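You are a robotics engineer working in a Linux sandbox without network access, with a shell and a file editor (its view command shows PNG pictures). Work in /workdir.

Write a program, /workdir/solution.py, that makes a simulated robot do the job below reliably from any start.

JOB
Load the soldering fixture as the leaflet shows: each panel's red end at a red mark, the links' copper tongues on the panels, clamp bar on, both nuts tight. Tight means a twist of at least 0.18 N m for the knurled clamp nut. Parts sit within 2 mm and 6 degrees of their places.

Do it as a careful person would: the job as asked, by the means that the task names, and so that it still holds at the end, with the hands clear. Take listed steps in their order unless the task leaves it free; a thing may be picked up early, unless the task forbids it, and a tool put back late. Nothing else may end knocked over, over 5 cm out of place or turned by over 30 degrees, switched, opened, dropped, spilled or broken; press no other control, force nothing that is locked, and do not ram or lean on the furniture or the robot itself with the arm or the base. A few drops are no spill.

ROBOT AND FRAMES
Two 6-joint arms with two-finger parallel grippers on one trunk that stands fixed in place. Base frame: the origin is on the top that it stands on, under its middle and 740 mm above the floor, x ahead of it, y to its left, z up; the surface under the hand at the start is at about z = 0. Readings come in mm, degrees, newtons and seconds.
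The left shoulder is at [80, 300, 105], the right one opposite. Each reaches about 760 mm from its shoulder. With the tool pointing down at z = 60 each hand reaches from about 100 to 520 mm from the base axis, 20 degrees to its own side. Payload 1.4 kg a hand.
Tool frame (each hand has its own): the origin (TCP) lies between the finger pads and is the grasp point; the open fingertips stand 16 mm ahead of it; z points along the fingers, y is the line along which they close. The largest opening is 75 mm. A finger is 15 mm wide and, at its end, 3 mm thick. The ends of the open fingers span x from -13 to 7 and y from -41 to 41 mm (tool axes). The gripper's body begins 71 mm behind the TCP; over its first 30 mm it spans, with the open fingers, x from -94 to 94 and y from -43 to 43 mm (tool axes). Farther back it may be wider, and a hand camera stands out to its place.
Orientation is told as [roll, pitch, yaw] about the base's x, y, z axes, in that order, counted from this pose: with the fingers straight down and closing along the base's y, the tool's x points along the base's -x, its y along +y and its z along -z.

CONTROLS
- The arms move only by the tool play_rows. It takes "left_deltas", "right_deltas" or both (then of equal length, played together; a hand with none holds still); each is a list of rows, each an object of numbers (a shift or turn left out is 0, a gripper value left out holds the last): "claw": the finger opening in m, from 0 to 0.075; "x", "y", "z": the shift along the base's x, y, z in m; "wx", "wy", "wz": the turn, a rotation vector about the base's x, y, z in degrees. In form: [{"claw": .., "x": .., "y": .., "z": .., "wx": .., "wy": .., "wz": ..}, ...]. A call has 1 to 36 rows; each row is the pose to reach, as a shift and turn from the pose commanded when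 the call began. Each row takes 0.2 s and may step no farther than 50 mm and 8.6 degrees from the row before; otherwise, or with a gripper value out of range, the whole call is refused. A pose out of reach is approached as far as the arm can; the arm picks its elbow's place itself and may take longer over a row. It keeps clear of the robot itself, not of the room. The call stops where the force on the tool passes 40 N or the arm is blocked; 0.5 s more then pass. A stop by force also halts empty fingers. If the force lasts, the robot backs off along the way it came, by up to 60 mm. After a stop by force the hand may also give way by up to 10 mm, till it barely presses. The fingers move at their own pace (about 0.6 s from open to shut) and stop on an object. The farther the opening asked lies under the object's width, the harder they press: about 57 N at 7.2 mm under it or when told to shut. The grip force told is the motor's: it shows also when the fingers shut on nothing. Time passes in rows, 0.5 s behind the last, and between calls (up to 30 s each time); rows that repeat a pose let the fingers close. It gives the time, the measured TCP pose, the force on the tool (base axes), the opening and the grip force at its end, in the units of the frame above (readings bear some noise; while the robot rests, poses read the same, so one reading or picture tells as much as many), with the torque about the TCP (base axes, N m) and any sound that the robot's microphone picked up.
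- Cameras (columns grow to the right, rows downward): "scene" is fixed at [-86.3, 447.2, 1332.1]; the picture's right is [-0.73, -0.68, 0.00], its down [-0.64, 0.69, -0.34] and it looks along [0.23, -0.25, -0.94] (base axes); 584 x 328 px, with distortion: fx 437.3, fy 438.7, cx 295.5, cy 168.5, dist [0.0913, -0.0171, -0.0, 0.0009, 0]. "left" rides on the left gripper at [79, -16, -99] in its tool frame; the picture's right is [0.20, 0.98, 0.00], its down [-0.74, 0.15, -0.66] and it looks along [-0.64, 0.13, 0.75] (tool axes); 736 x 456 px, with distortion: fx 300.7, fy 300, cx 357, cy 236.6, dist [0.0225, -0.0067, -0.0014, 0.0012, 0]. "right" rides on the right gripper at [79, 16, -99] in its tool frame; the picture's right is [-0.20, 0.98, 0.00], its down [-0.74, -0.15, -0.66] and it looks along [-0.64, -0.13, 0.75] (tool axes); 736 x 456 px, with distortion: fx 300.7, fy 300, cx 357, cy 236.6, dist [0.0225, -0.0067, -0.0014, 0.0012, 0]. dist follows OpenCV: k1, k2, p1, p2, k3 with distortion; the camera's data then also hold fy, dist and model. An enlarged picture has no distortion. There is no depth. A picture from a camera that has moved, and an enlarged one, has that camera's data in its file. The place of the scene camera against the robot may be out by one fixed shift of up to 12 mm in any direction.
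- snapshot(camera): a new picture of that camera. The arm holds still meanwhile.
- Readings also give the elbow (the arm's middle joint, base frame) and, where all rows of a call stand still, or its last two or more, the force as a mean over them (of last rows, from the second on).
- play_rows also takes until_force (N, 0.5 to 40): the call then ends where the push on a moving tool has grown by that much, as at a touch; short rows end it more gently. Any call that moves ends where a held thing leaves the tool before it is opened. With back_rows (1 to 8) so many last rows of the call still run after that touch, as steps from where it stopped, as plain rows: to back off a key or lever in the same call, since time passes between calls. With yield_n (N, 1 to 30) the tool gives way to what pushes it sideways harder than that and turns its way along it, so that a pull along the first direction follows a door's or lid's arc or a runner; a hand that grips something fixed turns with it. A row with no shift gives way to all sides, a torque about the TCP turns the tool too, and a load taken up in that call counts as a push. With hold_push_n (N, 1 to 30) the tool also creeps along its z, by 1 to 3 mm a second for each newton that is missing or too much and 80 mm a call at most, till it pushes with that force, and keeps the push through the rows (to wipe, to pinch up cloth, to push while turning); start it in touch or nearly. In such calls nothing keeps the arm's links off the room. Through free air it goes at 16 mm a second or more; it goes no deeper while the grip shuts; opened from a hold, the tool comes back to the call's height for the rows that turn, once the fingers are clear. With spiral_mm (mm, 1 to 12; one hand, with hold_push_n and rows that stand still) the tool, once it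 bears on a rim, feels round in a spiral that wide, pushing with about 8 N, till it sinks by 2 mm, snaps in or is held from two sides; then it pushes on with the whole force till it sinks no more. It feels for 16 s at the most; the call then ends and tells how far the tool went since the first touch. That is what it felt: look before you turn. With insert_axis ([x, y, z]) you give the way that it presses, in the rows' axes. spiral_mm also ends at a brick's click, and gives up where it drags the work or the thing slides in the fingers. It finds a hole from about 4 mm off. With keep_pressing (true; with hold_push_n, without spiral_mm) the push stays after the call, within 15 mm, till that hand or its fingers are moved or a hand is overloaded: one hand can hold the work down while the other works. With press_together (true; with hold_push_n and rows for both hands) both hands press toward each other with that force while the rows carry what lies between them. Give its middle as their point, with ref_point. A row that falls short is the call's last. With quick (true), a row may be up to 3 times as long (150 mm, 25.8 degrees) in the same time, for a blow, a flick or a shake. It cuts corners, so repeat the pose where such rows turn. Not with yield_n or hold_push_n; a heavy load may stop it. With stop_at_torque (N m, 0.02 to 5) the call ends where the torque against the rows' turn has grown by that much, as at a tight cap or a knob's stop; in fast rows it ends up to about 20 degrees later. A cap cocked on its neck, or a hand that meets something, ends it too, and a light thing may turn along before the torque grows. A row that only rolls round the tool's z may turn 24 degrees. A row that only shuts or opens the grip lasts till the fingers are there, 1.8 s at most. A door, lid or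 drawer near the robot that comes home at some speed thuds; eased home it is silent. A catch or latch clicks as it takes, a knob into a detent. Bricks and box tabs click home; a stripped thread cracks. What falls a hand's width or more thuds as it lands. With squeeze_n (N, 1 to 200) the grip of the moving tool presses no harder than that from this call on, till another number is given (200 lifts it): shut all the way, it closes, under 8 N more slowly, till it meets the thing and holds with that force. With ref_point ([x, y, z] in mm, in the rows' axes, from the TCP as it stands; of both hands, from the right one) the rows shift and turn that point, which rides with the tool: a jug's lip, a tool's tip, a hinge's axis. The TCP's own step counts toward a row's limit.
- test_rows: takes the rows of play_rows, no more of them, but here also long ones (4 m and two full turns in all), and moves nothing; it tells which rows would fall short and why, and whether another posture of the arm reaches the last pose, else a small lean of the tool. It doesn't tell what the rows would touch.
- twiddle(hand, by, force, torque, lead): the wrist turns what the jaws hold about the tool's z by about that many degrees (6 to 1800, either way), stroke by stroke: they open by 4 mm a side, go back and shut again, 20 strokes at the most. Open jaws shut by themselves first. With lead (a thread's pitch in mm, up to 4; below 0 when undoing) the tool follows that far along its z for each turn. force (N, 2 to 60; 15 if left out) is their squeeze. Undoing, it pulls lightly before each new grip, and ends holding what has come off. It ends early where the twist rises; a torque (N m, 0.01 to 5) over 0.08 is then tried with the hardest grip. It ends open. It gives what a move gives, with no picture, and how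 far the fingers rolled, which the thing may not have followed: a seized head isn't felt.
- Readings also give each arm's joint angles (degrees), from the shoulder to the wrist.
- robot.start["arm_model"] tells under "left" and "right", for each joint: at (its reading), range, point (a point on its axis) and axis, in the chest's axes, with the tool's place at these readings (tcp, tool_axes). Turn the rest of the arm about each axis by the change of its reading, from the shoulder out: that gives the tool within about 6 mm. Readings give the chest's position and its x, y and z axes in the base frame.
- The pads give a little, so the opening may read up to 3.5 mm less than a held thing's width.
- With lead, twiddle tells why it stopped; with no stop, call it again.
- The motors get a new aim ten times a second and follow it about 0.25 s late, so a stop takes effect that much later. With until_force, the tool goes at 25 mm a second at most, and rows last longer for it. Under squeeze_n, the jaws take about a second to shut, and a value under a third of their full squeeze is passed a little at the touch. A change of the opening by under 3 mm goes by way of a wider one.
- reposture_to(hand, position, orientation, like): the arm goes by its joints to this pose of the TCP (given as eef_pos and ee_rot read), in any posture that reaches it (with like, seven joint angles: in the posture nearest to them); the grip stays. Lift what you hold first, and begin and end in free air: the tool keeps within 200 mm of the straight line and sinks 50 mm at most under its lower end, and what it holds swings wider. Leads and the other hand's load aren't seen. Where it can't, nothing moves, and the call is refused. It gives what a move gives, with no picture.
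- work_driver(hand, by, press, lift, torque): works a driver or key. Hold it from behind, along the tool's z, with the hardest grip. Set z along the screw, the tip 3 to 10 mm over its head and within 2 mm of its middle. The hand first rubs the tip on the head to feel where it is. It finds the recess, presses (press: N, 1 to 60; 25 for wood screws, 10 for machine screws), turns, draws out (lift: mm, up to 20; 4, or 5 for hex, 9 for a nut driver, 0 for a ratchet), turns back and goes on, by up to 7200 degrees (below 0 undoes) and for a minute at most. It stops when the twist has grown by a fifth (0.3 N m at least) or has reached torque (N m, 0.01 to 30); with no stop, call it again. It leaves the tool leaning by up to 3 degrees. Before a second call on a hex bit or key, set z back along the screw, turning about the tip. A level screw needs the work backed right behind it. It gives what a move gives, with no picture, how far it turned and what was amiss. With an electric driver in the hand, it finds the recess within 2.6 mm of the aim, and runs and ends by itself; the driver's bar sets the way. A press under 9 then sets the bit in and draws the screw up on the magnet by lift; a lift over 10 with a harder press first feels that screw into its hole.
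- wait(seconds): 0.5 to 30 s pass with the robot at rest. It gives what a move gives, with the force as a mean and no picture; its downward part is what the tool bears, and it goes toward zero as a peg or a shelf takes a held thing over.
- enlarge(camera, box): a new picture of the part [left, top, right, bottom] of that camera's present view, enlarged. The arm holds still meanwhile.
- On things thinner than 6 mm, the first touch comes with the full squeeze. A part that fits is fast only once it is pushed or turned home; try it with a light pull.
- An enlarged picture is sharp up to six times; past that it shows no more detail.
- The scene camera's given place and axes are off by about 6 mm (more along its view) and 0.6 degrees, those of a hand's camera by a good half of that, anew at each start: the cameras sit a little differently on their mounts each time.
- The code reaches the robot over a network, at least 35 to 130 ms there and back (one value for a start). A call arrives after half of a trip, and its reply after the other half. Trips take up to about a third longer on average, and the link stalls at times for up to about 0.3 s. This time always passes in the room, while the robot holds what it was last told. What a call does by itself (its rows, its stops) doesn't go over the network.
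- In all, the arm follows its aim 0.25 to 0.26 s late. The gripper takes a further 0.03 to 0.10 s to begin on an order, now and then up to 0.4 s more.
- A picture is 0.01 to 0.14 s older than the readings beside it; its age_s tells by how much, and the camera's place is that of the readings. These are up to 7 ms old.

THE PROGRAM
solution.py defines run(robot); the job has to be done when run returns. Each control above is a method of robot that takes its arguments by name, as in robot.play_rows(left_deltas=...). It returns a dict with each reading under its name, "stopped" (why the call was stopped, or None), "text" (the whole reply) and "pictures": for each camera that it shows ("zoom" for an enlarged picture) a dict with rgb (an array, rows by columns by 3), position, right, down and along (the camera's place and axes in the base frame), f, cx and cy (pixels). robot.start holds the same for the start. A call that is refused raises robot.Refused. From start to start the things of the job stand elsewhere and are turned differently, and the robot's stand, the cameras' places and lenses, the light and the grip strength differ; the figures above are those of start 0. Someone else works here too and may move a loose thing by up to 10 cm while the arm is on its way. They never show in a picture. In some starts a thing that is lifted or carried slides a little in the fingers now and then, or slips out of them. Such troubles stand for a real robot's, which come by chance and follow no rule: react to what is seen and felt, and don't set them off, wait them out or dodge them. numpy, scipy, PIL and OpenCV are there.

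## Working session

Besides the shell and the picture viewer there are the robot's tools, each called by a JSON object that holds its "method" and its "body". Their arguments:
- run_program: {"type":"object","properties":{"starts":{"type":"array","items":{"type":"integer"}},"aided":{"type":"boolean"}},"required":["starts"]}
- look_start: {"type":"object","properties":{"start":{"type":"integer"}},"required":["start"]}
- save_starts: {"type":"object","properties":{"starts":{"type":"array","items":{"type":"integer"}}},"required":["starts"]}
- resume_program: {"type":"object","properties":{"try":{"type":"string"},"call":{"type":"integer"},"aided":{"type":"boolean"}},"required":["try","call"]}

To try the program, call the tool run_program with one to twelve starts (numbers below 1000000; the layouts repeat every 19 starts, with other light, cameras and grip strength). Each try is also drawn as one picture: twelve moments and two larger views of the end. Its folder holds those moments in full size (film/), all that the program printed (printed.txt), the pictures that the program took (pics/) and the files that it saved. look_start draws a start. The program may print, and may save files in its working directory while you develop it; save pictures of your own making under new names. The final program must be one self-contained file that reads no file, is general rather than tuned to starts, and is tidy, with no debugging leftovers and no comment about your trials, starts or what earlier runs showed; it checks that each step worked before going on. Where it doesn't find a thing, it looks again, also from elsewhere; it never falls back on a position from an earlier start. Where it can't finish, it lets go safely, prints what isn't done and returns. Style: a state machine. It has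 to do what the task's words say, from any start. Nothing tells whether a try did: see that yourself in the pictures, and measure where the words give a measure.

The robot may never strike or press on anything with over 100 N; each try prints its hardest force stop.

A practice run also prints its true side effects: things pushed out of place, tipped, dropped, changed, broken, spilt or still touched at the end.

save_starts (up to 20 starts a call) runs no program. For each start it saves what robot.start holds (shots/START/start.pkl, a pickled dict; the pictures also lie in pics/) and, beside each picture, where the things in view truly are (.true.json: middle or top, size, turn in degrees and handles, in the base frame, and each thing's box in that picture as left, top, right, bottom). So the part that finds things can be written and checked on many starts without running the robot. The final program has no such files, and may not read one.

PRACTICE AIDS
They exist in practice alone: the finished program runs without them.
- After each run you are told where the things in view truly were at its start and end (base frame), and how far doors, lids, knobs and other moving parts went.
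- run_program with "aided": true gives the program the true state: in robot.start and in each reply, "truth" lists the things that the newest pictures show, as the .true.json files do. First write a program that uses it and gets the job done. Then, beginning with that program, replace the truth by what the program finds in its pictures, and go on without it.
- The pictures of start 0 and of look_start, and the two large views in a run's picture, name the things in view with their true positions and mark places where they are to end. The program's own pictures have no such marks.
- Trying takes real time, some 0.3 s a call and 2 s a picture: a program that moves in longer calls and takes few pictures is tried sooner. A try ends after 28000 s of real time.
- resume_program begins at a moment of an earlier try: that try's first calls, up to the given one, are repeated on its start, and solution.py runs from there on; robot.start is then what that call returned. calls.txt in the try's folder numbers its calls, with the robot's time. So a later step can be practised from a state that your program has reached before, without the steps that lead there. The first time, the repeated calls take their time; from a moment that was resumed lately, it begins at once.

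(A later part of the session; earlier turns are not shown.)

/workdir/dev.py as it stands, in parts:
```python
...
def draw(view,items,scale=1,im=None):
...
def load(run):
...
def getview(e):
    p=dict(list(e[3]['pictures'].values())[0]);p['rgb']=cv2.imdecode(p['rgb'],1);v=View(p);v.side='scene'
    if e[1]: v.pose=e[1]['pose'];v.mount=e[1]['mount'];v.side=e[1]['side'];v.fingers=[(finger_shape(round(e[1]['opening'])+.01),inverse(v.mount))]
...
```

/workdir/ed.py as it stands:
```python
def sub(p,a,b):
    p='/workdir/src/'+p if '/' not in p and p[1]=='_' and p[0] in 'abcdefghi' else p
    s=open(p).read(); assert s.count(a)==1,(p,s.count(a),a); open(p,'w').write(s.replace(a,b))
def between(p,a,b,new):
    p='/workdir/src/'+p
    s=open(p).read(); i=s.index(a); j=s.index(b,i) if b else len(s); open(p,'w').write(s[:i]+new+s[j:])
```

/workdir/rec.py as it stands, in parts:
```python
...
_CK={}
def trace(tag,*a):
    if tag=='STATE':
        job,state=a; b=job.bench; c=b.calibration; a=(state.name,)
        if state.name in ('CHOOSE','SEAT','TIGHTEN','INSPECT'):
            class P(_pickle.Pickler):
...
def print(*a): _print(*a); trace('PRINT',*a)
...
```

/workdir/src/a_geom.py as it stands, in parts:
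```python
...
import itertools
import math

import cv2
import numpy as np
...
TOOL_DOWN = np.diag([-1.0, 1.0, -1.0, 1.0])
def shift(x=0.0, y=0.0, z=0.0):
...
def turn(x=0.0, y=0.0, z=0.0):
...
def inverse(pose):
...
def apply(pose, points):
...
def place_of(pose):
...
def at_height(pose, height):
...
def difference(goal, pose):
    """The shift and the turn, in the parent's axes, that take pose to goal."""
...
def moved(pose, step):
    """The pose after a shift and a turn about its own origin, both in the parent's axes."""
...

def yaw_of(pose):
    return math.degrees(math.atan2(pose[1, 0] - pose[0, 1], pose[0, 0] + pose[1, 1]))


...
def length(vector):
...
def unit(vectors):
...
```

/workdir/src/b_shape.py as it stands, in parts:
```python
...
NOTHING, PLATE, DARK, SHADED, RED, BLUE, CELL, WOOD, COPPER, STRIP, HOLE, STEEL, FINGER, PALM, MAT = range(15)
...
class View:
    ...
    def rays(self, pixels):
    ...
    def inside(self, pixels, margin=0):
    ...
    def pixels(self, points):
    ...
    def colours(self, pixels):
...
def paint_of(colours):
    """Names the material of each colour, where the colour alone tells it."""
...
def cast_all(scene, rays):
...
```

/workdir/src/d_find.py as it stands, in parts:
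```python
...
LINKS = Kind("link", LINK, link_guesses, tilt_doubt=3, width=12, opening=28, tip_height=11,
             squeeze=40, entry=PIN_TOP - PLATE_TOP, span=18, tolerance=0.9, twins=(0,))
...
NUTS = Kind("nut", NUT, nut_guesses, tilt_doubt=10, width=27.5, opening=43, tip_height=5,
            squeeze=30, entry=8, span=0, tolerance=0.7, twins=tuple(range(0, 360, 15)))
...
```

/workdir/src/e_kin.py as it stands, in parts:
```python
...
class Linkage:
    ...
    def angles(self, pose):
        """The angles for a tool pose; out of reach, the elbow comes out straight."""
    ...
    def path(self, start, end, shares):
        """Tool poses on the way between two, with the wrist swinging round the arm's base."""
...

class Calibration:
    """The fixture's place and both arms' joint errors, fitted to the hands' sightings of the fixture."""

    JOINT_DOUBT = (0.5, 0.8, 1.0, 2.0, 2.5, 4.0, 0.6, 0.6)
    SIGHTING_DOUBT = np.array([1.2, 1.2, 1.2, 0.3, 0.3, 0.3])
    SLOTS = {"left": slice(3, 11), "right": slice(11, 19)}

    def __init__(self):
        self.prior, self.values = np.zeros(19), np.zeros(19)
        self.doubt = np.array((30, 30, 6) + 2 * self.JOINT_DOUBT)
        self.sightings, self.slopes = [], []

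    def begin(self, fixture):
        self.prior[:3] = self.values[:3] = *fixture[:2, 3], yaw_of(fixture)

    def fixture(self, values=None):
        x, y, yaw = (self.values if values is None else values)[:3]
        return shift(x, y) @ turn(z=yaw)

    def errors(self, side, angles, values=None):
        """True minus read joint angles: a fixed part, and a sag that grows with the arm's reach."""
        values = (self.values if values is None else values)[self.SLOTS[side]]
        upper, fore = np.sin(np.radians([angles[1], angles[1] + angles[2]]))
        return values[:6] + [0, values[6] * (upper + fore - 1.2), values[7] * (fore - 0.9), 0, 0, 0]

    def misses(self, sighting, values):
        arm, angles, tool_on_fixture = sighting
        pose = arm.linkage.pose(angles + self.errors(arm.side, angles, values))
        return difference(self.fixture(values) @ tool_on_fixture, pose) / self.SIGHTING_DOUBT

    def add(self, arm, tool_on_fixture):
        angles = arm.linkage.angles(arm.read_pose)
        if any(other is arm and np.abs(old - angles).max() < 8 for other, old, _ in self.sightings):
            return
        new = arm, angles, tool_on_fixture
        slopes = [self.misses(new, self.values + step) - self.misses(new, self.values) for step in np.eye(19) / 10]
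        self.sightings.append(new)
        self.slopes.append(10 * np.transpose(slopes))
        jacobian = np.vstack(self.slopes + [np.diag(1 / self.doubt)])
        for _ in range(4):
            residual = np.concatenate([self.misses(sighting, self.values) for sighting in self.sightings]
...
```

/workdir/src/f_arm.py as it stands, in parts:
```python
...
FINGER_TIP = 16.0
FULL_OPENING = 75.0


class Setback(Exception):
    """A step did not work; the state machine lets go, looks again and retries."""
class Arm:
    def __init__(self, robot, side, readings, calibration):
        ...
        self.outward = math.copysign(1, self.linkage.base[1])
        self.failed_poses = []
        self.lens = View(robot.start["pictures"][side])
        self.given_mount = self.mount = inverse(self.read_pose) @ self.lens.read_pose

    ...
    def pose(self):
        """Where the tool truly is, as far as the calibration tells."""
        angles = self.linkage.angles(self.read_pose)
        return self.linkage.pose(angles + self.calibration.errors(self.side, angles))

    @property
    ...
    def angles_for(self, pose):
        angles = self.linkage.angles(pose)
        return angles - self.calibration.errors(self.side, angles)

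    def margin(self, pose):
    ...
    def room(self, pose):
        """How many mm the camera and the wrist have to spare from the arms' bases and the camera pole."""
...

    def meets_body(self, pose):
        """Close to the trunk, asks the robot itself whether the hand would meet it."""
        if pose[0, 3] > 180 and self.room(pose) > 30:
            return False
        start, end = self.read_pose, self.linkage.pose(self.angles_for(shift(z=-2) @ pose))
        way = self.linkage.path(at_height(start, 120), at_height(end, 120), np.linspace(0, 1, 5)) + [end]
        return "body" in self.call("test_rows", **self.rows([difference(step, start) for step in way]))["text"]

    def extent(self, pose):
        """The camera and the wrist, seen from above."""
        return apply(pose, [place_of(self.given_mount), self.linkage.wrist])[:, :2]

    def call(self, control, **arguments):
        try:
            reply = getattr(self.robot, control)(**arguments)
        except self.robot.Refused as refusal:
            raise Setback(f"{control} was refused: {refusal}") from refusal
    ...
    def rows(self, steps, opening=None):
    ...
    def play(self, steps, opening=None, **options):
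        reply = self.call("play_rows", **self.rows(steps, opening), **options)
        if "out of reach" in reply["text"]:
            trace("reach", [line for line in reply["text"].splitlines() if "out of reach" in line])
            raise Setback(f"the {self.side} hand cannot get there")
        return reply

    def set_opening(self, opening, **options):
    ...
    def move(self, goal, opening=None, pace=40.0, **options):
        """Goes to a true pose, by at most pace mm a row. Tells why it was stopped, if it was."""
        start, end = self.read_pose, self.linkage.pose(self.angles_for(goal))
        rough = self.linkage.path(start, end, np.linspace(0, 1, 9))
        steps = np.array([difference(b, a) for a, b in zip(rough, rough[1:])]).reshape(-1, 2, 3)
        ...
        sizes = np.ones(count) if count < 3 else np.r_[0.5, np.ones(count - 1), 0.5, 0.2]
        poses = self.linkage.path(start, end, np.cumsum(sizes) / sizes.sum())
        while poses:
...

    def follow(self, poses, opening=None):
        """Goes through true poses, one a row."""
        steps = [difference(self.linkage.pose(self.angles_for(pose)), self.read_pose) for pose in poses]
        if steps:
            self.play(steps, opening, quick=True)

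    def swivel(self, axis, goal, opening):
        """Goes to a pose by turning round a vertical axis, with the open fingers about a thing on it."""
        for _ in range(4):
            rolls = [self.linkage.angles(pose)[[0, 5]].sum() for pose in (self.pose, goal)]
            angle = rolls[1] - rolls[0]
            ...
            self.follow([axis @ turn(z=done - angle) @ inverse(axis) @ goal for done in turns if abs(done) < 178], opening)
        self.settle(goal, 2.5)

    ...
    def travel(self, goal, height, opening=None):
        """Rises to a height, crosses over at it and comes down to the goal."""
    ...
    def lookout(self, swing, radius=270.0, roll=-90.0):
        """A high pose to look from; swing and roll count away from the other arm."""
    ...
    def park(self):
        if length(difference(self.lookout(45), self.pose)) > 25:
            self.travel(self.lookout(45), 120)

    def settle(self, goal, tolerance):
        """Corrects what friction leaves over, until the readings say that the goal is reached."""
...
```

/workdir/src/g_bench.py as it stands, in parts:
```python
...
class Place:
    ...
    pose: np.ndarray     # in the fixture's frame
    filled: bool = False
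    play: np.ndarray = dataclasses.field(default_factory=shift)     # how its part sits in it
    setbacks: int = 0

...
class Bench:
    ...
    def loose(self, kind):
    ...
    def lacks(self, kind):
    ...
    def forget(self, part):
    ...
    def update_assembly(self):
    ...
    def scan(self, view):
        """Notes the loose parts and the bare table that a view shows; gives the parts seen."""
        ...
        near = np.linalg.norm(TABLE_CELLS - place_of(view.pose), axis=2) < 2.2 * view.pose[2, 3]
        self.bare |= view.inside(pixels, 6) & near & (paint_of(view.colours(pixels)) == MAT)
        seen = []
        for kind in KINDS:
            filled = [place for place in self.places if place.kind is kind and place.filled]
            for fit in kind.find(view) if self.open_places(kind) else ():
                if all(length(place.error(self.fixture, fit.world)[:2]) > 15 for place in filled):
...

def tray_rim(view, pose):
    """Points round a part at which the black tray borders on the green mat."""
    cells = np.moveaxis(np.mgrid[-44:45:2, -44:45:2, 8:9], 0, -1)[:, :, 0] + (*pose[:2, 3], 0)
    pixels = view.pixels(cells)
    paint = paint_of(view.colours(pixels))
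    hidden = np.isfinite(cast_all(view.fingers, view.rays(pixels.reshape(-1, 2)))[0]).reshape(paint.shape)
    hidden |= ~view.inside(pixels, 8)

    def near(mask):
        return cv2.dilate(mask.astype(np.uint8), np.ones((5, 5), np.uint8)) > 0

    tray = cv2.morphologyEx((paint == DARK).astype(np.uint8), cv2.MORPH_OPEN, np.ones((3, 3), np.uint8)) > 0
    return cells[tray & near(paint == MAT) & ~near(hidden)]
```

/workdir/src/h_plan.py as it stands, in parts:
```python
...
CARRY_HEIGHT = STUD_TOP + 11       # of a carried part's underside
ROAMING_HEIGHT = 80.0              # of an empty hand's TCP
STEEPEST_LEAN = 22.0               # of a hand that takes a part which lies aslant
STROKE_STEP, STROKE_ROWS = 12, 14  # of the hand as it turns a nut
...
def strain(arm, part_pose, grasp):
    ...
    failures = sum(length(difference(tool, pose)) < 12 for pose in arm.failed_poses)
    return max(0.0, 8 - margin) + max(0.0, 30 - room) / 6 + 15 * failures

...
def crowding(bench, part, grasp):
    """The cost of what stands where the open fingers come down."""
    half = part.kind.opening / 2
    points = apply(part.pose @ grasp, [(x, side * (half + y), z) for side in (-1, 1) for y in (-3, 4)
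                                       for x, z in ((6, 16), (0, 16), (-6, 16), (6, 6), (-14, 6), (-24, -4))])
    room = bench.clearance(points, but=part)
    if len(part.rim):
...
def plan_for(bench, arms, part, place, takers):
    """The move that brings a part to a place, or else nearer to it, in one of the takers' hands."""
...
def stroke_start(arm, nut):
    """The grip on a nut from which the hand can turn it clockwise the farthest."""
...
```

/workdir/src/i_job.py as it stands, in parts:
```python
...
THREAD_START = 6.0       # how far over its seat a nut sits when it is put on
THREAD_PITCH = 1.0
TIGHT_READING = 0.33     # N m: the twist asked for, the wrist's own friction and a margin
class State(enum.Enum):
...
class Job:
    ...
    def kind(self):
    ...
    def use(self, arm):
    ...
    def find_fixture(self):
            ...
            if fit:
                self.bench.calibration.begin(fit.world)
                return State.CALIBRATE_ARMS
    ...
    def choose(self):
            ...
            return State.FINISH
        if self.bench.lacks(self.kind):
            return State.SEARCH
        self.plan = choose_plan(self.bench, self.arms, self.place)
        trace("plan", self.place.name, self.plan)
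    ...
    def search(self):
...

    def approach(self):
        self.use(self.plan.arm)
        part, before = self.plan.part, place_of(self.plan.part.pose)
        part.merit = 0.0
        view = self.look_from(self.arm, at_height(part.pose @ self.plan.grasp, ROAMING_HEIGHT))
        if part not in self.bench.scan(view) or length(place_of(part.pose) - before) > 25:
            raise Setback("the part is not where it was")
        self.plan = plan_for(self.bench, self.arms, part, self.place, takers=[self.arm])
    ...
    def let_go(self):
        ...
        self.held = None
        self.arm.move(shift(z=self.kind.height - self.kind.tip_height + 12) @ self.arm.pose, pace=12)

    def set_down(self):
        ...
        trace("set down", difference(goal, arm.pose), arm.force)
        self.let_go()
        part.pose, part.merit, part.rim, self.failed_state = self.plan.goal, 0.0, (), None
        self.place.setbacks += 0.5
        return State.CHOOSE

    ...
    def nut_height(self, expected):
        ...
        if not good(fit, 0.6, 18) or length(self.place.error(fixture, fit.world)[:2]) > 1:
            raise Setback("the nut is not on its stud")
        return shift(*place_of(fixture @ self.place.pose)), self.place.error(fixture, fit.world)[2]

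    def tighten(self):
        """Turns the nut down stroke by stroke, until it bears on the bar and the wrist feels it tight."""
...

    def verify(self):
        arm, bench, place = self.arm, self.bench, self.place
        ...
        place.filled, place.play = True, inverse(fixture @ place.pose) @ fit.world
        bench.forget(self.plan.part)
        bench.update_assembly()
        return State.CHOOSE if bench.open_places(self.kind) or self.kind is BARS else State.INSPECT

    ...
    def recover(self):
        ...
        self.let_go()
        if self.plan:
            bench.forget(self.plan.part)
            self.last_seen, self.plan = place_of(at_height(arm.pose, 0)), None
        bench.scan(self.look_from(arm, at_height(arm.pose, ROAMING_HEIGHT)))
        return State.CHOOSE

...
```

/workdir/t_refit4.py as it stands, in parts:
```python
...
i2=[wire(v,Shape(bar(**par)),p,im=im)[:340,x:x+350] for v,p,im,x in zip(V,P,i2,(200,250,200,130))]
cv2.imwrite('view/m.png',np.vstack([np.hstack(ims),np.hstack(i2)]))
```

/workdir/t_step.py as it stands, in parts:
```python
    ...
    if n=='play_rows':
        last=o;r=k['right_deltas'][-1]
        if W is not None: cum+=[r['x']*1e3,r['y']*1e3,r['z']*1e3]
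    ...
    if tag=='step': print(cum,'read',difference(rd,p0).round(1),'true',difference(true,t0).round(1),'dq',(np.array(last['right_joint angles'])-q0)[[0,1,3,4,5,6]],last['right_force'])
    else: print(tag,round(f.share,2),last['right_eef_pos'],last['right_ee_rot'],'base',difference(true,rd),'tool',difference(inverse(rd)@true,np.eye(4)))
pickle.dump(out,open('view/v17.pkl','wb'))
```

```bash
cd /workdir && cat > t_cal3.py <<'E'
from t_cal import *
from scipy.optimize import least_squares
C=Calibration()
def err(a,v): 
    w=np.zeros(19);w[3:11]=v[:8];return C.errors('left',a,w)
L,D,PP=data('022_start4',10);fy=10
for side in D:
    l=L[side];d=[]
    for x in D[side]:
        if all(abs(x[1]-y[1]).max()>8 for y in d): d.append(x)
    def rr(v): return [difference(shift(262,fy)@T,l.pose(a+err(a,v))) for i,a,T,_,_ in d]
    o=least_squares(lambda v:np.r_[(np.array(rr(v))/C.SIGHTING_DOUBT).ravel(),v/np.r_[[5]*6,1,1]],np.zeros(8),loss='soft_l1');v=o.x;print(side,v)
    for x,r in zip(d,rr(v)): print(x[0],x[1].round(),r.round(1),difference(l.pose(x[1]),x[3]).round(1) if length(difference(l.pose(x[1]),x[3]))>.5 else '')
    for i,a,P,T in PP[side]: print('part',i,a.round(),T[:3,3].round(),difference(T,l.pose(a+err(a,v))@P)[:3].round(1))
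E
python3 t_cal3.py
```

```text
left [-3.58 -2.45  2.11 -3.87  4.04 -1.16  1.62 -0.24]
6 [-20.  -6.  94. -88.  -0. -80.] [-4.   1.9  0.6 -0.2  0.9  0.1] 
8 [-55.  18.  68. -86.  -0.  39.] [ 0.6 -2.6 -0.4  0.2 -0.4  0.1] 
10 [-51.   5.  84. -86.  -4. -38.] [-2.1 -5.1  0.2  0.  -0.1 -0.1] 
12 [-38.  10.  78. -84.  -4. -78.] [-1.5 -1.1  0.3 -0.1  0.2 -0. ] 
44 [ -32.   12.   96. -104.   -4.   37.] [-0.9  1.2  0.2  0.  -0.2  0.1] 
62 [-47.  27.  75. -99.  -4.  51.] [ 1.6 -0.3 -0.7 -0.1 -0.6  0.1] 
81 [ -66.   39.   56.  -92.   -4. -110.] [ 4.2 -3.9 -0.8  0.  -0.3  0.1] 
100 [ -40.   19.   87. -102.   -4.   45.] [ 0.7  0.3 -0.2 -0.1 -0.3  0.2] 
118 [-52.  37.  59. -93.  -4.  56.] [ 2.  -0.9 -0.4 -0.1 -0.6 -0.1] 
565 [ -63.   28.   70. -107.  -10.  -22.] [ 3.2 -4.3 -2.  -0.  -1.1 -0. ] 
596 [-11.  -5.  94. -85.  -4.   3.] [-4.5  2.7  1.4 -0.3  0.5  0. ] 
701 [-29.   7.  95. -98.  -4.   4.] [-2.4  0.2  0.1 -0.2  0.  -0.2] 
712 [ -39.   -1.  108. -102.   -5.  -82.] [-2.1 -2.5  0.6 -0.1  0.4  0.1] 
718 [ -38.    2.  104. -102.   -4.  -63.] [-2.2 -2.5  0.9  0.1  0.3  0. ] 
783 [ -31.    8.   99. -107.   -4.   -6.] [-1.6  0.8  0.1 -0.1 -0.1 -0.1] 
800 [ -26.    7.   99. -107.   -3.   19.] [-2.5  1.4  0.1  0.  -0.1 -0.2] 
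part 36 [ -14.    9.  101. -106.   -3.  -88.] [340. 263.  15.] [-4.6  3.4 -0.4]
part 56 [  -6.   22.   84. -102.   -4.  -95.] [414. 290.  15.] [-5.7  5.9 -0.7]
part 74 [ -13.   -6.  117. -106.   -3.  -88.] [279. 281.  15.] [-4.7  0.3  0.3]
part 94 [  25.    8.  102. -106.   -4.   55.] [304. 369.  15.] [-11.6   7.2  -1.1]
part 112 [   4.   11.   99. -106.   -3. -105.] [366. 352.  15.] [-6.8  5.3 -1.8]
part 556 [-78.  50.  38. -92.   7.  54.] [ 143. -182.    0.] [ 5.7 -4.5 -1.8]
part 669 [ -36.   16.   93. -126.    5.   27.] [355.  67.   0.] [-8.7  5.3 -0.3]
part 678 [ -37.   18.   91. -125.    5.   14.] [355.  67.   0.] [-8.8  5.  -1. ]
part 687 [ -34.   16.   94. -127.    4.   42.] [355.  67.   0.] [-9.   6.4 -0.1]
part 695 [-32.  34.  64. -94.  -3.  38.] [355.  67.   0.] [ -0.8   1.6 -14.2]
part 900 [-32.  35.  65. -97.  -3.  38.] [355.  68.   0.] [-0.1  4.5 -0.1]
part 937 [ -11.    3.  109. -108.   -4.   33.] [268. 224.   0.] [-5.1  2.9  0.4]
right [-1.84  1.72 -1.84  3.69 -1.11 -1.37  0.1   0.  ]
15 [ 55.  17.  69. -86.  -0. -40.] [ 1.   0.4 -0.9 -0.2 -0.3 -0. ] 
17 [ 54.   3.  85. -91.   1.  41.] [ 0.7 -1.2 -2.2  0.1  0.1  0. ] 
19 [ 40.   9.  79. -91.   2.  86.] [ 0.8  3.4  2.6 -0.1 -0.2  0.3] 
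217 [  60.   41.   49. -105.    9.   33.] [-2.4 -0.3  0.6 -0.2  0.3 -0. ] 
254 [  55.   29.   68. -100.    1.   38.] [-0.2  0.3  0.7  0.2  0.1 -0.2] 
280 [ 69.  32.  64. -99.   1.  25.] [ 0.4 -3.4 -0.3 -0.   0.2 -0. ] 
part 210 [ -56.  -23.  125. -112.  -13.  -66.] [ 168. -450.    0.] [19.  13.3 -7.1]
part 246 [ -34.  -30.  129. -103.    1.  -76.] [ 210. -340.    4.] [11.7 10.4 -8.2]
part 273 [  -9.  -15.  120. -111.    2.  -67.] [ 270. -288.    4.] [ 7.5 10.3 -6.3]
part 294 [ -29.    8.   97. -108.    2.   40.] [ 294. -442.    4.] [14.4 15.5 -3.6]
part 626 [  -2.   10.   98. -114.    1.    8.] [ 347. -311.    4.] [ 6.6 13.4 -1.2]
```

```bash
cd /workdir && cat > t_cal2.py <<'E'
from t_cal import *
from scipy.optimize import least_squares
def err(a,v):
    upper, fore = np.sin(np.radians([a[1], a[1] + a[2]]))
    return v[:6] + [0, v[6] * (upper + fore - 1.2), v[7] * (fore - 0.9), 0, 0, 0]
SD=np.array([1.2,1.2,1.2,.3,.3,.3])
R=[]
for s,fy in FY.items():
    L,D,PP=data('022_start%d'%s,fy)
    for side in D:
        l=L[side];d=[]
        for x in D[side]:
            if all(abs(x[1]-y[1]).max()>8 for y in d): d.append(x)
        pp=[p for p in PP[side] if not(s==4 and 660<p[0]<700)]
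        def model(a,v,m):
            B=moved(np.eye(4),np.r_[v[8:11]*(m>0),v[11:13]*(m>1),0]);M=shift(*v[13:16]*(m>2))
            return shift(*l.base)@B@shift(*-l.base)@l.pose(a+err(a,v))@M
        def res(v,m):
            r=[difference(shift(262,fy)@T,model(a,v,m))/SD for i,a,T,_,_ in d]
            r+=[difference(T,model(a,v,m)@P)[:3]/1.5 for i,a,P,T in pp]
            return np.concatenate(r+[v/np.r_[[5]*6,1,1,20,20,20,1,1,2,2,2]])
        for m in (1,3):
            o=least_squares(res,np.zeros(16),args=(m,),loss='soft_l1');print(s,side[0],o.x.round(1),'rms %.2f'%np.sqrt(np.mean(o.fun**2)))
            if m==1: R.append((l,o.x))
for x,y,z in itertools.product((250,330,400),(0,150,300),(20,120)):
    E=[]
    for l,v in R:
        P=shift(x,y*np.sign(l.base[1]),z)@TOOL_DOWN;a=l.angles(P);E.append(difference(l.pose(a+err(a,v)),P)[:3]+v[8:11])
    print(x,y,z,np.sqrt(np.mean(np.square(E),0)))
E
python3 t_cal2.py
```

```text
0 l [-0.1 -0.3  0.8  0.8 -0.5  0.   1.   0.4  6.6  1.3  0.6  0.   0.   0.   0.   0. ] rms 0.56
0 l [ 0.2  0.7  0.5  0.9 -1.2 -0.3  0.4  0.   5.4  2.4 -0.2 -0.  -1.2 -0.2  0.  -0.1] rms 0.27
0 r [ 0.3 -0.3  0.6  0.  -0.7 -2.9  0.8  0.4  2.8 -1.3 -0.4  0.   0.   0.   0.   0. ] rms 0.64
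0 r [-0.1  0.5  0.4  0.2  0.1 -2.5  0.3  0.1  1.8 -1.5 -2.3 -0.1 -1.1  0.1 -0.2 -0.8] rms 0.38
5 l [ 0.5 -0.2 -0.1 -0.6 -1.3  4.   0.9  0.8 -4.2  3.9 -2.3  0.   0.   0.   0.   0. ] rms 0.72
5 l [ 0.5  0.3  0.5 -1.2 -2.   4.   0.6  0.1 -3.4  5.3 -0.9  0.  -1.  -0.5  0.  -0.1] rms 0.37
5 r [ 0.6 -0.6 -0.   0.3 -1.9  2.3  0.9  0.7  0.8  4.5 -3.1  0.   0.   0.   0.   0. ] rms 0.72
5 r [ 0.4  0.5  0.1 -0.1 -1.4  2.4  0.2  0.2  0.2  2.7 -2.8  0.1 -1.2 -0.4  0.1 -0.9] rms 0.47
4 l [ -1.5  -1.1   0.5  -3.7   4.   -3.3   0.9   0.1 -13.3  -5.    0.1   0.    0.    0.    0.    0. ] rms 0.57
4 l [ -1.4   0.3   0.2  -3.7   3.8  -3.3   0.4   0.1 -14.5  -4.   -0.2  -0.6  -1.   -0.1   0.1  -0.3] rms 0.41
4 r [ 0.2 -0.8  1.   3.3 -1.1 -3.4  0.8  0.1 17.   1.1 -2.5  0.   0.   0.   0.   0. ] rms 0.74
4 r [-0.  -0.1  1.1  3.  -0.7 -3.2  0.6 -0.  16.1  0.2 -2.7  0.1 -0.6 -0.2 -0.  -1.2] rms 0.68
1 l [-0.2  0.3 -0.5  1.   1.  -4.3  0.4  0.3  0.7 -2.3 -2.4  0.   0.   0.   0.   0. ] rms 0.50
1 l [-0.3  0.3  0.5  0.1  0.3 -4.3  0.4  0.   2.8 -1.5  0.8  0.2 -0.7 -0.2 -0.   0. ] rms 0.34
1 r [-0.6 -0.4  0.5 -0.4  2.5  1.1  1.1 -0.1 -0.3 -1.4 -1.   0.   0.   0.   0.   0. ] rms 0.83
1 r [-1.   0.8  0.2 -0.5  3.2  1.5  0.3  0.1 -1.8 -1.9 -4.8 -0.1 -1.3  0.1 -0.2 -3.8] rms 0.53
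250 0 20 [3.28 6.63 1.6 ]
250 0 120 [3.4  6.28 1.72]
250 150 20 [1.85 4.22 0.72]
250 150 120 [1.81 4.07 0.82]
250 300 20 [0.94 2.12 0.6 ]
250 300 120 [1.07 2.13 0.65]
330 0 20 [2.49 5.89 2.44]
330 0 120 [2.62 5.55 2.44]
330 150 20 [1.35 3.43 1.03]
330 150 120 [1.26 3.28 1.15]
330 300 20 [1.03 1.46 0.98]
330 300 120 [1.01 1.47 1.01]
400 0 20 [2.17 5.41 3.65]
400 0 120 [11.12 10.12 10.55]
400 150 20 [1.25 3.08 1.9 ]
400 150 120 [1.02 2.94 1.96]
400 300 20 [1.14 1.2  1.58]
400 300 120 [0.91 1.2  1.66]
```

```bash
cd /workdir && python3 - <<'E'
from dev import *
from collections import Counter
import re
for run,a,b in (('022_start0',285,311),('022_start4',305,363)):
    st,log=load(run)
    print(run,Counter(re.sub(r'short by.*?degrees','',e[3]['text']) for e in log[a:b] if e[0]=='test_rows').most_common(8))
    e=log[b-1];print(e[3]['right_eef_pos'],e[3]['right_ee_rot'],e[3]['right_grip_width'],e[2]['right_deltas'][-1],e[2]['right_deltas'][0].get('claw'))
E
awk '$1>=240 && $1<=400' runs/022_start0/trace.txt | grep "plan\|approach \|PRINT\|pregrasp" | cut -c1-150
```

```text
022_start0 [("right hand would fall short: row 6 (row 6: the arm would meet the robot's body; ; no clear posture reaches the last pose from here)", 7), ('right hand would fall short: row 1 (row 1: joint 4 at its end (1 is at the shoulder); ; another posture of the arm reaches the last pose)', 6), ('right hand would fall short: row 1, 5 (row 1: joint 4 at its end (1 is at the shoulder); ; another posture of the arm reaches the last pose)', 4), ("right hand would fall short: row 6 (row 6: the arm would meet the robot's body; ; no clear posture reaches the last pose from here; it does with the tool turned by [11.0, 28.0, 0.0] degrees about the base axes)", 1), ("right hand would fall short: row 6 (row 6: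 the arm would meet the robot's body; ; no clear posture reaches the last pose from here; it does with the tool turned by [-14.0, -6.0, 1.0] degrees about the base axes)", 1), ('right hand would fall short: row 5, 6 (row 5: joint 4 at its end (1 is at the shoulder); ; no clear posture reaches the last pose from here)', 1), ('right hand would fall short: row 5 (row 5: joint 4 at its end (1 is at the shoulder); ; another posture of the arm reaches the last pose)', 1)]
[126.4, -174.7, 68.6] [3.6, 27.4, 114.4] 38.5 {'x': 0.00070673350201794, 'y': 0.00340795016007948, 'z': -0.03386788537052479, 'wx': 0.3070410121631977, 'wy': -0.6264244676573552, 'wz': -0.3785777709474823, 'claw': 0.028} 0.028
022_start4 [('every row is in reach', 24), ('right hand would fall short: row 5, 6 (row 5: joint 6 at its end (1 is at the shoulder); ; another posture of the arm reaches the last pose)', 18), ('right hand would fall short: row 5, 6 (row 5: joint 4, 6 at its end (1 is at the shoulder); ; another posture of the arm reaches the last pose)', 6), ('left hand would fall short: row 5, 6 (row 5: the arm would meet the other arm; ; no clear posture reaches the last pose from here)', 4), ('left hand would fall short: row 5, 6 (row 5: the arm would meet the other arm; ; no clear posture reaches the last pose from here; it does with the tool turned by [-28.0, -11.0, -3.0] degrees about the base axes)', 2)]
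[118.0, -196.8, 77.7] [1.7, -3.2, 49.1] 74.9 {'x': 0.0011257815576931024, 'y': -0.01701539177308166, 'z': -0.0014242695500384173, 'wx': -1.0166950726194062, 'wy': -7.974971321521045, 'wz': 153.66197046222172} 0.075
258 plan link between panels 3 and 4 right (287.6 -183.2 6.5 y6.4 t0.7)->(299.7 31.0 12.0 y90.3 t0.0) lean0 True c4
262 approach [-2.1 -3.3 -3. ] right (285.5 -186.6 3.5 y6.1 t1.4)->(299.7 31.0 12.0 y90.3 t0.0) lean0 True c2
264 pregrasp v263 (285.4 -186.2 2.3 y6.4 t1.2) sh0.99 n114 m112 d[-0. 0.3 -1.2 -0.7 0.2 0.3]
295 plan link between panels 2 and 3 right (130.3 -194.6 4.0 y-69.2 t1.4)->(221.0 89.0 12.0 y-89.4 t0.0) lean0 True c13
309 approach [ 1.6 4.7 -3.3] right (131.9 -190.0 0.7 y-69.1 t1.3)->(140.0 -120.0 0.0 y180.0 t0.0) lean28 False c20
311 PRINT Setback with the link between panels 2 and 3: the right hand cannot get there.
341 plan link between panels 2 and 3 right (131.8 -189.7 4.0 y-68.4 t1.9)->(221.0 89.0 12.0 y-89.4 t0.0) lean0 True c9
354 approach [-0.4 -0.5 -2.8] right (131.4 -190.2 1.2 y-69.2 t1.5)->(140.0 -120.0 0.0 y0.0 t0.0) lean14 False c19
357 pregrasp v356 (131.2 -189.9 1.6 y-68.8 t1.0) sh0.95 n112 m100 d[-0.4 -0.1 0.4 0.6 -0.1 0.4]
```

```bash
cd /workdir && cat > t_rim.py <<'E'
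from dev import *
ims=[]
for run in sys.argv[1:]:
    st,log=load(run);last=None
    for i,e in enumerate(log):
        for tag,pose,args,vp in e[4]:
            if tag=='pregrasp' and args[0] in('NUT','LINK') and last is not None:
                v=getview(log[last]);w=vp@pose;rim=tray_rim(v,w)
                if w[1,3]>-150: continue
                im=draw(v,[],1)
                for p in v.pixels(rim) if len(rim) else (): cv2.circle(im,tuple(p.astype(int)),0,(0,255,255),-1)
                c=v.pixels(w[:3,3]).astype(int);im=np.pad(im,((105,105),(105,105),(0,0)))[c[1]:c[1]+210,c[0]:c[0]+210].copy()
                cv2.putText(im,run[-2:]+' %d'%last,(3,12),0,.4,(255,255,255));ims.append(im)
        if e[3]['pictures']: last=i
ims=ims[:28];ims+=[ims[0]*0]*(-len(ims)%7)
cv2.imwrite('view/m.png',np.vstack([np.hstack(ims[i:i+7]) for i in range(0,len(ims),7)]))
E
python3 t_rim.py 022_start0 022_start1 022_start4 022_start5
```

```text
(no output)
```

View /workdir/view/m.png

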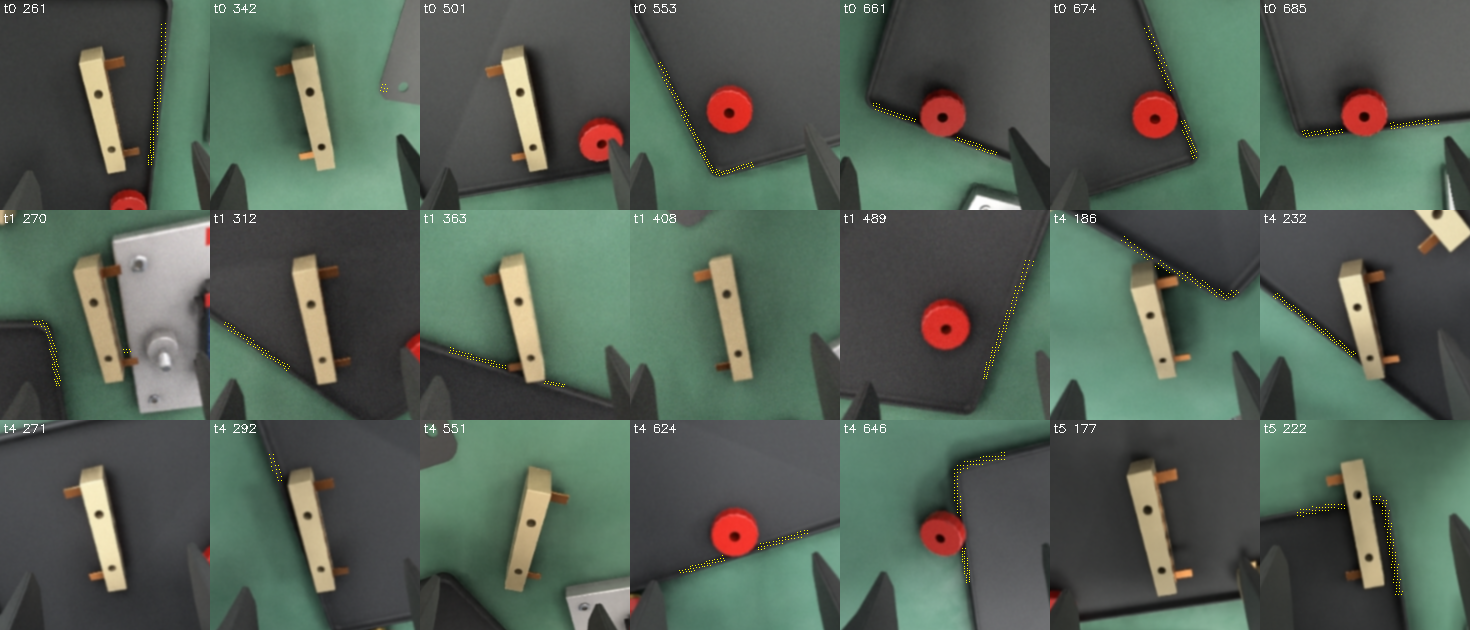

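```bash
cd /workdir && python3 - <<'E'
from ed import *
between('e_kin.py','class Calibration:',None,'''class Calibration:
    """The fixture's place and both arms' errors, fitted to the hands' sightings of the fixture.

    An arm's values: six joint offsets, two sags, and a shift and a tilt of its foot.
    """

    ARM_DOUBT = (0.7, 0.6, 0.6, 2.5, 2.5, 3.5, 0.5, 0.3, 20, 20, 20, 0.3, 1.0)
    SIGHTING_DOUBT = np.array([1.0, 1.0, 1.0, 0.25, 0.25, 0.25])
    START_DOUBT = 1.8     # of the TCP's read place in the pose that the arm starts in
    SLOTS = {"left": slice(3, 16), "right": slice(16, 29)}

    def __init__(self):
        self.doubt = np.array((30, 30, 6) + 2 * self.ARM_DOUBT)
        self.prior, self.values = np.zeros((2, len(self.doubt)))
        self.clues, self.slopes, self.postures = [], [], []

    def begin(self, fixture, arms):
        self.prior[:3] = self.values[:3] = *fixture[:2, 3], yaw_of(fixture)
        for arm in arms:
            self.solve(functools.partial(self.start_misses, arm))

    def fixture(self, values=None):
        x, y, yaw = (self.values if values is None else values)[:3]
        return shift(x, y) @ turn(z=yaw)

    def foot(self, arm, values):
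        return moved(np.eye(4), np.r_[values[self.SLOTS[arm.side]][8:], 0])

    def errors(self, arm, angles, values):
        """True minus read joint angles: a fixed part, and a sag that grows with the arm's reach."""
        own = values[self.SLOTS[arm.side]]
        upper, fore = np.sin(np.radians([angles[1], angles[1] + angles[2]]))
        return own[:6] + [0, own[6] * (upper + fore - 1.2), own[7] * (fore - 0.9), 0, 0, 0]

    def true_pose(self, arm, read_pose, values=None):
        values, angles = self.values if values is None else values, arm.linkage.angles(read_pose)
        return self.foot(arm, values) @ arm.linkage.pose(angles + self.errors(arm, angles, values))

    def read_angles(self, arm, true_pose):
        angles = arm.linkage.angles(inverse(self.foot(arm, self.values)) @ true_pose)
        return angles - self.errors(arm, angles, self.values)

    def start_misses(self, arm, values):
        return difference(arm.start_pose, self.true_pose(arm, arm.start_pose, values))[:3] / self.START_DOUBT

    def sighting_misses(self, arm, read_pose, tool_on_fixture, values):
        seen = self.fixture(values) @ tool_on_fixture
        return difference(seen, self.true_pose(arm, read_pose, values)) / self.SIGHTING_DOUBT

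    def add(self, arm, tool_on_fixture):
        angles = arm.linkage.angles(arm.read_pose)
        if not any(other is arm and np.abs(old - angles).max() < 8 for other, old in self.postures):
            self.postures.append((arm, angles))
            self.solve(functools.partial(self.sighting_misses, arm, arm.read_pose, tool_on_fixture))
            trace("calib", arm.side, self.clues[-1](self.values), self.values[:3], self.values[self.SLOTS[arm.side]])

    def solve(self, clue):
        """Fits the values anew with one more clue: a function of them that should give zeros."""
        steps = np.eye(len(self.values)) / 10
        self.clues.append(clue)
        self.slopes.append(10 * np.transpose([clue(self.values + step) for step in steps] - clue(self.values)))
        jacobian = np.vstack(self.slopes + [np.diag(1 / self.doubt)])
        for _ in range(4):
            misses = [known(self.values) for known in self.clues] + [(self.values - self.prior) / self.doubt]
            self.values = self.values - np.linalg.lstsq(jacobian, np.concatenate(misses), rcond=None)[0]
''')
sub('i_job.py',"calibration.begin(fit.world)","calibration.begin(fit.world, self.arms)")
sub('f_arm.py',"        self.failed_poses = []\n","        self.start_pose, self.failed_poses = self.read_pose, []\n")
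sub('f_arm.py','''        angles = self.linkage.angles(self.read_pose)
        return self.linkage.pose(angles + self.calibration.errors(self.side, angles))
''','''        return self.calibration.true_pose(self, self.read_pose)
''')
sub('f_arm.py','''        angles = self.linkage.angles(pose)
        return angles - self.calibration.errors(self.side, angles)
''','''        return self.calibration.read_angles(self, pose)

    def as_read(self, pose):
        return self.linkage.pose(self.angles_for(pose))
''')
between('f_arm.py','    def meets_body','    def extent','''    def meets_body(self, pose):
        """Close to the trunk, asks the robot itself whether the hand can get there."""
        if pose[0, 3] > CLEAR_OF_TRUNK and self.room(pose) > 30:
            return False
        start, end = self.read_pose, self.as_read(shift(z=-2) @ pose)
        way = self.way(start, at_height(end, ROAMING_HEIGHT), np.arange(1, 9) / 8) + [end]
        text = self.call("test_rows", **self.rows(steps_along(start, way)))["text"]
        return f"{len(way)} (row" in text and "other arm" not in text

    def way(self, start, end, shares):
        """Poses between two, bowed outward where the camera would brush the arm's base."""
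        least = min(self.room(start), self.room(end), 15)
        return [shift(*unit((place_of(pose) - self.linkage.base)[:2]) * 1.2 * max(0.0, least - self.room(pose))) @ pose
                for pose in self.linkage.path(start, end, shares)]

''')
sub('a_geom.py','''def yaw_of(pose):''','''def steps_along(start, poses):
    """Each pose's difference from the start, with the turn counted on past half a circle."""
    steps = [np.zeros(6)]
    for pose in poses:
        step = difference(pose, start)
        other_way = np.r_[step[:3], step[3:] - 360 * unit(step[3:])]
        steps.append(min(step, other_way, key=lambda option: length(option - steps[-1])))
    return steps[1:]


def yaw_of(pose):''')
sub('f_arm.py',"FULL_OPENING = 75.0\n","FULL_OPENING = 75.0\nROAMING_HEIGHT = 80.0     # of an empty hand's TCP\nCLEAR_OF_TRUNK = 180.0    # the x beyond which a hand cannot meet the beam that carries the arms\n")
sub('h_plan.py',"ROAMING_HEIGHT = 80.0              # of an empty hand's TCP\n","")
sub('h_plan.py',"+ max(0.0, 30 - room) / 6 + 15","+ max(0.0, 30 - room, CLEAR_OF_TRUNK - tool[0, 3]) / 6 + 15")
between('f_arm.py','''        if "out of reach" in reply["text"]:''','''            raise Setback(f"the {self.side} hand cannot''','''        shortfall = re.search(r"short by ([\\d.]+) mm and ([\\d.]+) degrees", reply["text"])
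        trace("reach", shortfall and [line for line in reply["text"].splitlines() if "out of reach" in line])
        if shortfall and max(float(shortfall[1]), float(shortfall[2])) > 8:
''')
sub('a_geom.py',"import math\n","import math\nimport re\n")
sub('f_arm.py','''self.read_pose, self.linkage.pose(self.angles_for(goal))
        rough = self.linkage.path(''','''self.read_pose, self.as_read(goal)
        rough = self.way(''')
sub('f_arm.py',"poses = self.linkage.path(start, end, np.cumsum","poses = self.way(start, end, np.cumsum")
sub('f_arm.py','''        steps = [difference(self.linkage.pose(self.angles_for(pose)), self.read_pose) for pose in poses]
        if steps:
            self.play(steps, opening, quick=True)
''','''        if poses:
            self.play(steps_along(self.read_pose, map(self.as_read, poses)), opening, quick=True)
''')
between('f_arm.py','''        for _ in range(4):
            rolls''','        self.settle(goal, 2.5)','''        angle = (self.linkage.angles(goal) - self.linkage.angles(self.pose))[[0, 5]].sum()
        sizes = np.r_[0.5, np.ones(math.ceil(abs(angle) / 18)), 0.5, 0.2]
        turns_left = (np.cumsum(sizes) / sizes.sum() - 1) * angle
        self.follow([axis @ turn(z=left) @ inverse(axis) @ goal for left in turns_left], opening)
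''')
sub('f_arm.py',"self.travel(self.lookout(45), 120)","self.travel(self.lookout(45), ROAMING_HEIGHT)")
sub('rec.py',"def trace(tag,*a):\n","def trace(tag,*a):\n    if tag=='reach' and not a[0]: return\n")
sub('rec.py',"('CHOOSE','SEAT',","('CHOOSE','CARRY','FREE','SEAT',")
between('g_bench.py','def tray_rim',None,'''def tray_rim(view, pose):
    """Points of the black tray's rim round a part, also where the part hides it."""
    cells = np.moveaxis(np.mgrid[-48:49:2, -48:49:2, 8:9], 0, -1)[:, :, 0] + (*pose[:2, 3], 0)
    pixels = view.pixels(cells)
    paint = paint_of(view.colours(pixels))
    hidden = np.isfinite(cast_all(view.fingers, view.rays(pixels.reshape(-1, 2)))[0]).reshape(paint.shape)
    hidden |= ~view.inside(pixels, 8)

    def near(mask, size=5):
        return cv2.dilate(mask.astype(np.uint8), np.ones((size, size), np.uint8)) > 0

    dark = near(~near((paint != DARK) | near(hidden)))
    if dark.sum() < 60:
        return np.zeros((0, 3))
    tray = cv2.fillConvexPoly(np.zeros(dark.shape, np.uint8), cv2.convexHull(np.argwhere(dark)[:, ::-1]), 1) > 0
    return cells[tray & near(~tray) & ~near(hidden, 11)]
''')
sub('g_bench.py','''        self.bare |= view.inside(pixels, 6) & near & (paint_of(view.colours(pixels)) == MAT)
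''','''        paint = np.where(view.inside(pixels, 6) & near, paint_of(view.colours(pixels)), NOTHING)
        self.bare = (self.bare | (paint == MAT)) & ~np.isin(paint, (RED, WOOD, BLUE, CELL))
''')
sub('g_bench.py',"    filled: bool = False\n","    filled: bool = False\n    screwing_arm: Arm = None     # while its nut is on the thread but not yet tight\n")
sub('g_bench.py',"if place.kind is kind and place.filled]\n            for fit","if place.kind is kind and (place.filled or place.screwing_arm)]\n            for fit")
between('h_plan.py','    half = part.kind.opening / 2','    room = bench.clearance','''    sweep = np.linspace(part.kind.width / 2 + 2, part.kind.opening / 2 + 4, 4)
    points = apply(part.pose @ grasp, [(x, side * y, z) for side in (-1, 1) for y in sweep
                                       for x, z in ((6, 16), (0, 16), (-6, 16), (6, 6), (-14, 6), (-24, -4))])
''')
sub('i_job.py','''        if self.bench.lacks(self.kind):
            return State.SEARCH
        self.plan = choose''','''        if self.place.screwing_arm:
            return State.TIGHTEN
        if self.bench.lacks(self.kind):
            return State.SEARCH
        self.plan = choose''')
sub('i_job.py','''        if part not in self.bench.scan(view) or length(place_of(part.pose) - before) > 25:
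''','''        if part not in self.bench.scan(view):
            self.lose(part, before)
''')
sub('i_job.py','''    def approach(self):
        self.use(self.plan.arm)
''','''    def lose(self, part, near):
        self.bench.forget(part)
        self.last_seen, self.plan = near * (1, 1, 0), None

    def approach(self):
        self.use(self.plan.arm)
''')
between('i_job.py','    def tighten(self):','    def verify','''    def turn_nut(self, axis, step, rows):
        """Turns the gripped nut clockwise, following its thread; tells whether the hand is still centred on it."""
        arm = self.arm
        start = inverse(axis) @ arm.pose
        poses = [axis @ turn(z=-angle) @ shift(z=-THREAD_PITCH * angle / 360) @ start
                 for angle in step * np.arange(1, rows + 1)]
        arm.follow(list(itertools.takewhile(arm.can_reach, poses)))
        trace("turned", rows, difference(inverse(axis) @ arm.pose @ TOOL_DOWN, np.eye(4)), arm.force, arm.twist, arm.opening)
        return length(difference(arm.pose, axis)[:2]) < 4.5

    def stroke(self, seat, height, squeeze):
        """Turns the nut briskly while it is well over the bar, then step by step. Tells whether it is tight."""
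        arm = self.arm
        arm.swivel(seat, stroke_start(arm, seat @ shift(z=height)), NUTS.opening)
        arm.set_opening(0, squeeze_n=squeeze)
        if abs(arm.opening - NUTS.width) > 4:
            raise Setback("the fingers missed the nut")
        free_rows = int(np.clip((height - 0.2) / THREAD_PITCH * 360 / STROKE_STEP, 0, STROKE_ROWS))
        centred = self.turn_nut(seat, STROKE_STEP, free_rows)
        for _ in range(STROKE_ROWS - free_rows):
            if centred and arm.twist < TIGHT_READING:
                centred = self.turn_nut(seat, STROKE_STEP / 3, 2)
        tight = arm.twist >= TIGHT_READING
        arm.set_opening(NUTS.opening)
        return tight

    def tighten(self):
        """Turns the nut down until it bears on the bar and feels tight in two grips running."""
        place, height, proofs = self.place, THREAD_START, 0
        if self.held is None:
            self.use(place.screwing_arm)
            over = stroke_start(self.arm, self.bench.fixture @ place.pose @ shift(z=THREAD_START + 12))
            self.arm.travel(over, ROAMING_HEIGHT, NUTS.opening)
            height = THREAD_START / 2
        else:
            self.turn_nut(shift(*place_of(self.arm.pose @ self.held)), 8, 12)
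            self.arm.set_opening(NUTS.opening)
            self.bench.forget(self.plan.part)
            self.held, self.plan, place.screwing_arm = None, None, self.arm
        for stroke in range(32):
            if stroke < 2 or stroke % 4 == 0 or height < 0.9:
                seat, height = self.nut_height(height)
            if stroke == 4 and height > THREAD_START - 0.4:
                place.screwing_arm = None
                raise Setback("the nut does not take the thread")
            proofs = proofs + 1 if self.stroke(seat, height, squeeze=max(35, 2 * stroke)) else 0
            if proofs == 2:
                return State.VERIFY
            height = max(height - THREAD_PITCH * STROKE_STEP * STROKE_ROWS / 360, 0.0)
        raise Setback("the nut does not get tight")

''')
sub('i_job.py','''            raise Setback("the nut is not on its stud")''','''            self.place.screwing_arm, self.last_seen = None, place_of(fixture @ nut)
            raise Setback("the nut is not on its stud")''')
sub('i_job.py','''        bench.forget(self.plan.part)
        bench.update_assembly()
''','''        if self.plan:
            bench.forget(self.plan.part)
        self.plan = None
        bench.update_assembly()
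''')
sub('i_job.py','''        self.arm.move(shift(z=self.kind.height - self.kind.tip_height + 12) @ self.arm.pose, pace=12)
''','''        rise = min(self.kind.height - self.kind.tip_height + 12, ROAMING_HEIGHT - self.arm.pose[2, 3])
        if rise > 0:
            self.arm.move(shift(z=rise) @ self.arm.pose, pace=12)
''')
between('i_job.py','''        self.let_go()
        if self.plan:
            bench.forget(self.plan.part)
            self.last_seen,''','        bench.scan(self.look_from(arm, at_h','''        if self.plan and self.failed_state not in (State.APPROACH, State.GRASP):
            self.lose(self.plan.part, place_of(arm.pose))
        self.let_go()
''')
E
cat > cfg.py <<'E'
CFG=dict(stop='state.name=="CARRY"')
def _choose(self):
    self.place=self.bench.places[5]
    t=[t for t in REC.start['truth'] if 'link' in t['name'] and t['foot_top_z'][0]==5][0]
    part=min(self.bench.loose(LINKS),key=lambda p:length(p.pose[:2,3]-t['centre'][:2]))
    self.plan=plan_for(self.bench,self.arms,part,self.place,self.arms); trace('plan',self.plan)
    return State.APPROACH
Job.choose=_choose
E
./build.sh cfg.py rec.py; python3 t_rim.py 022_start0 022_start1 022_start4 022_start5
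```

```text
1819 solution.py
```

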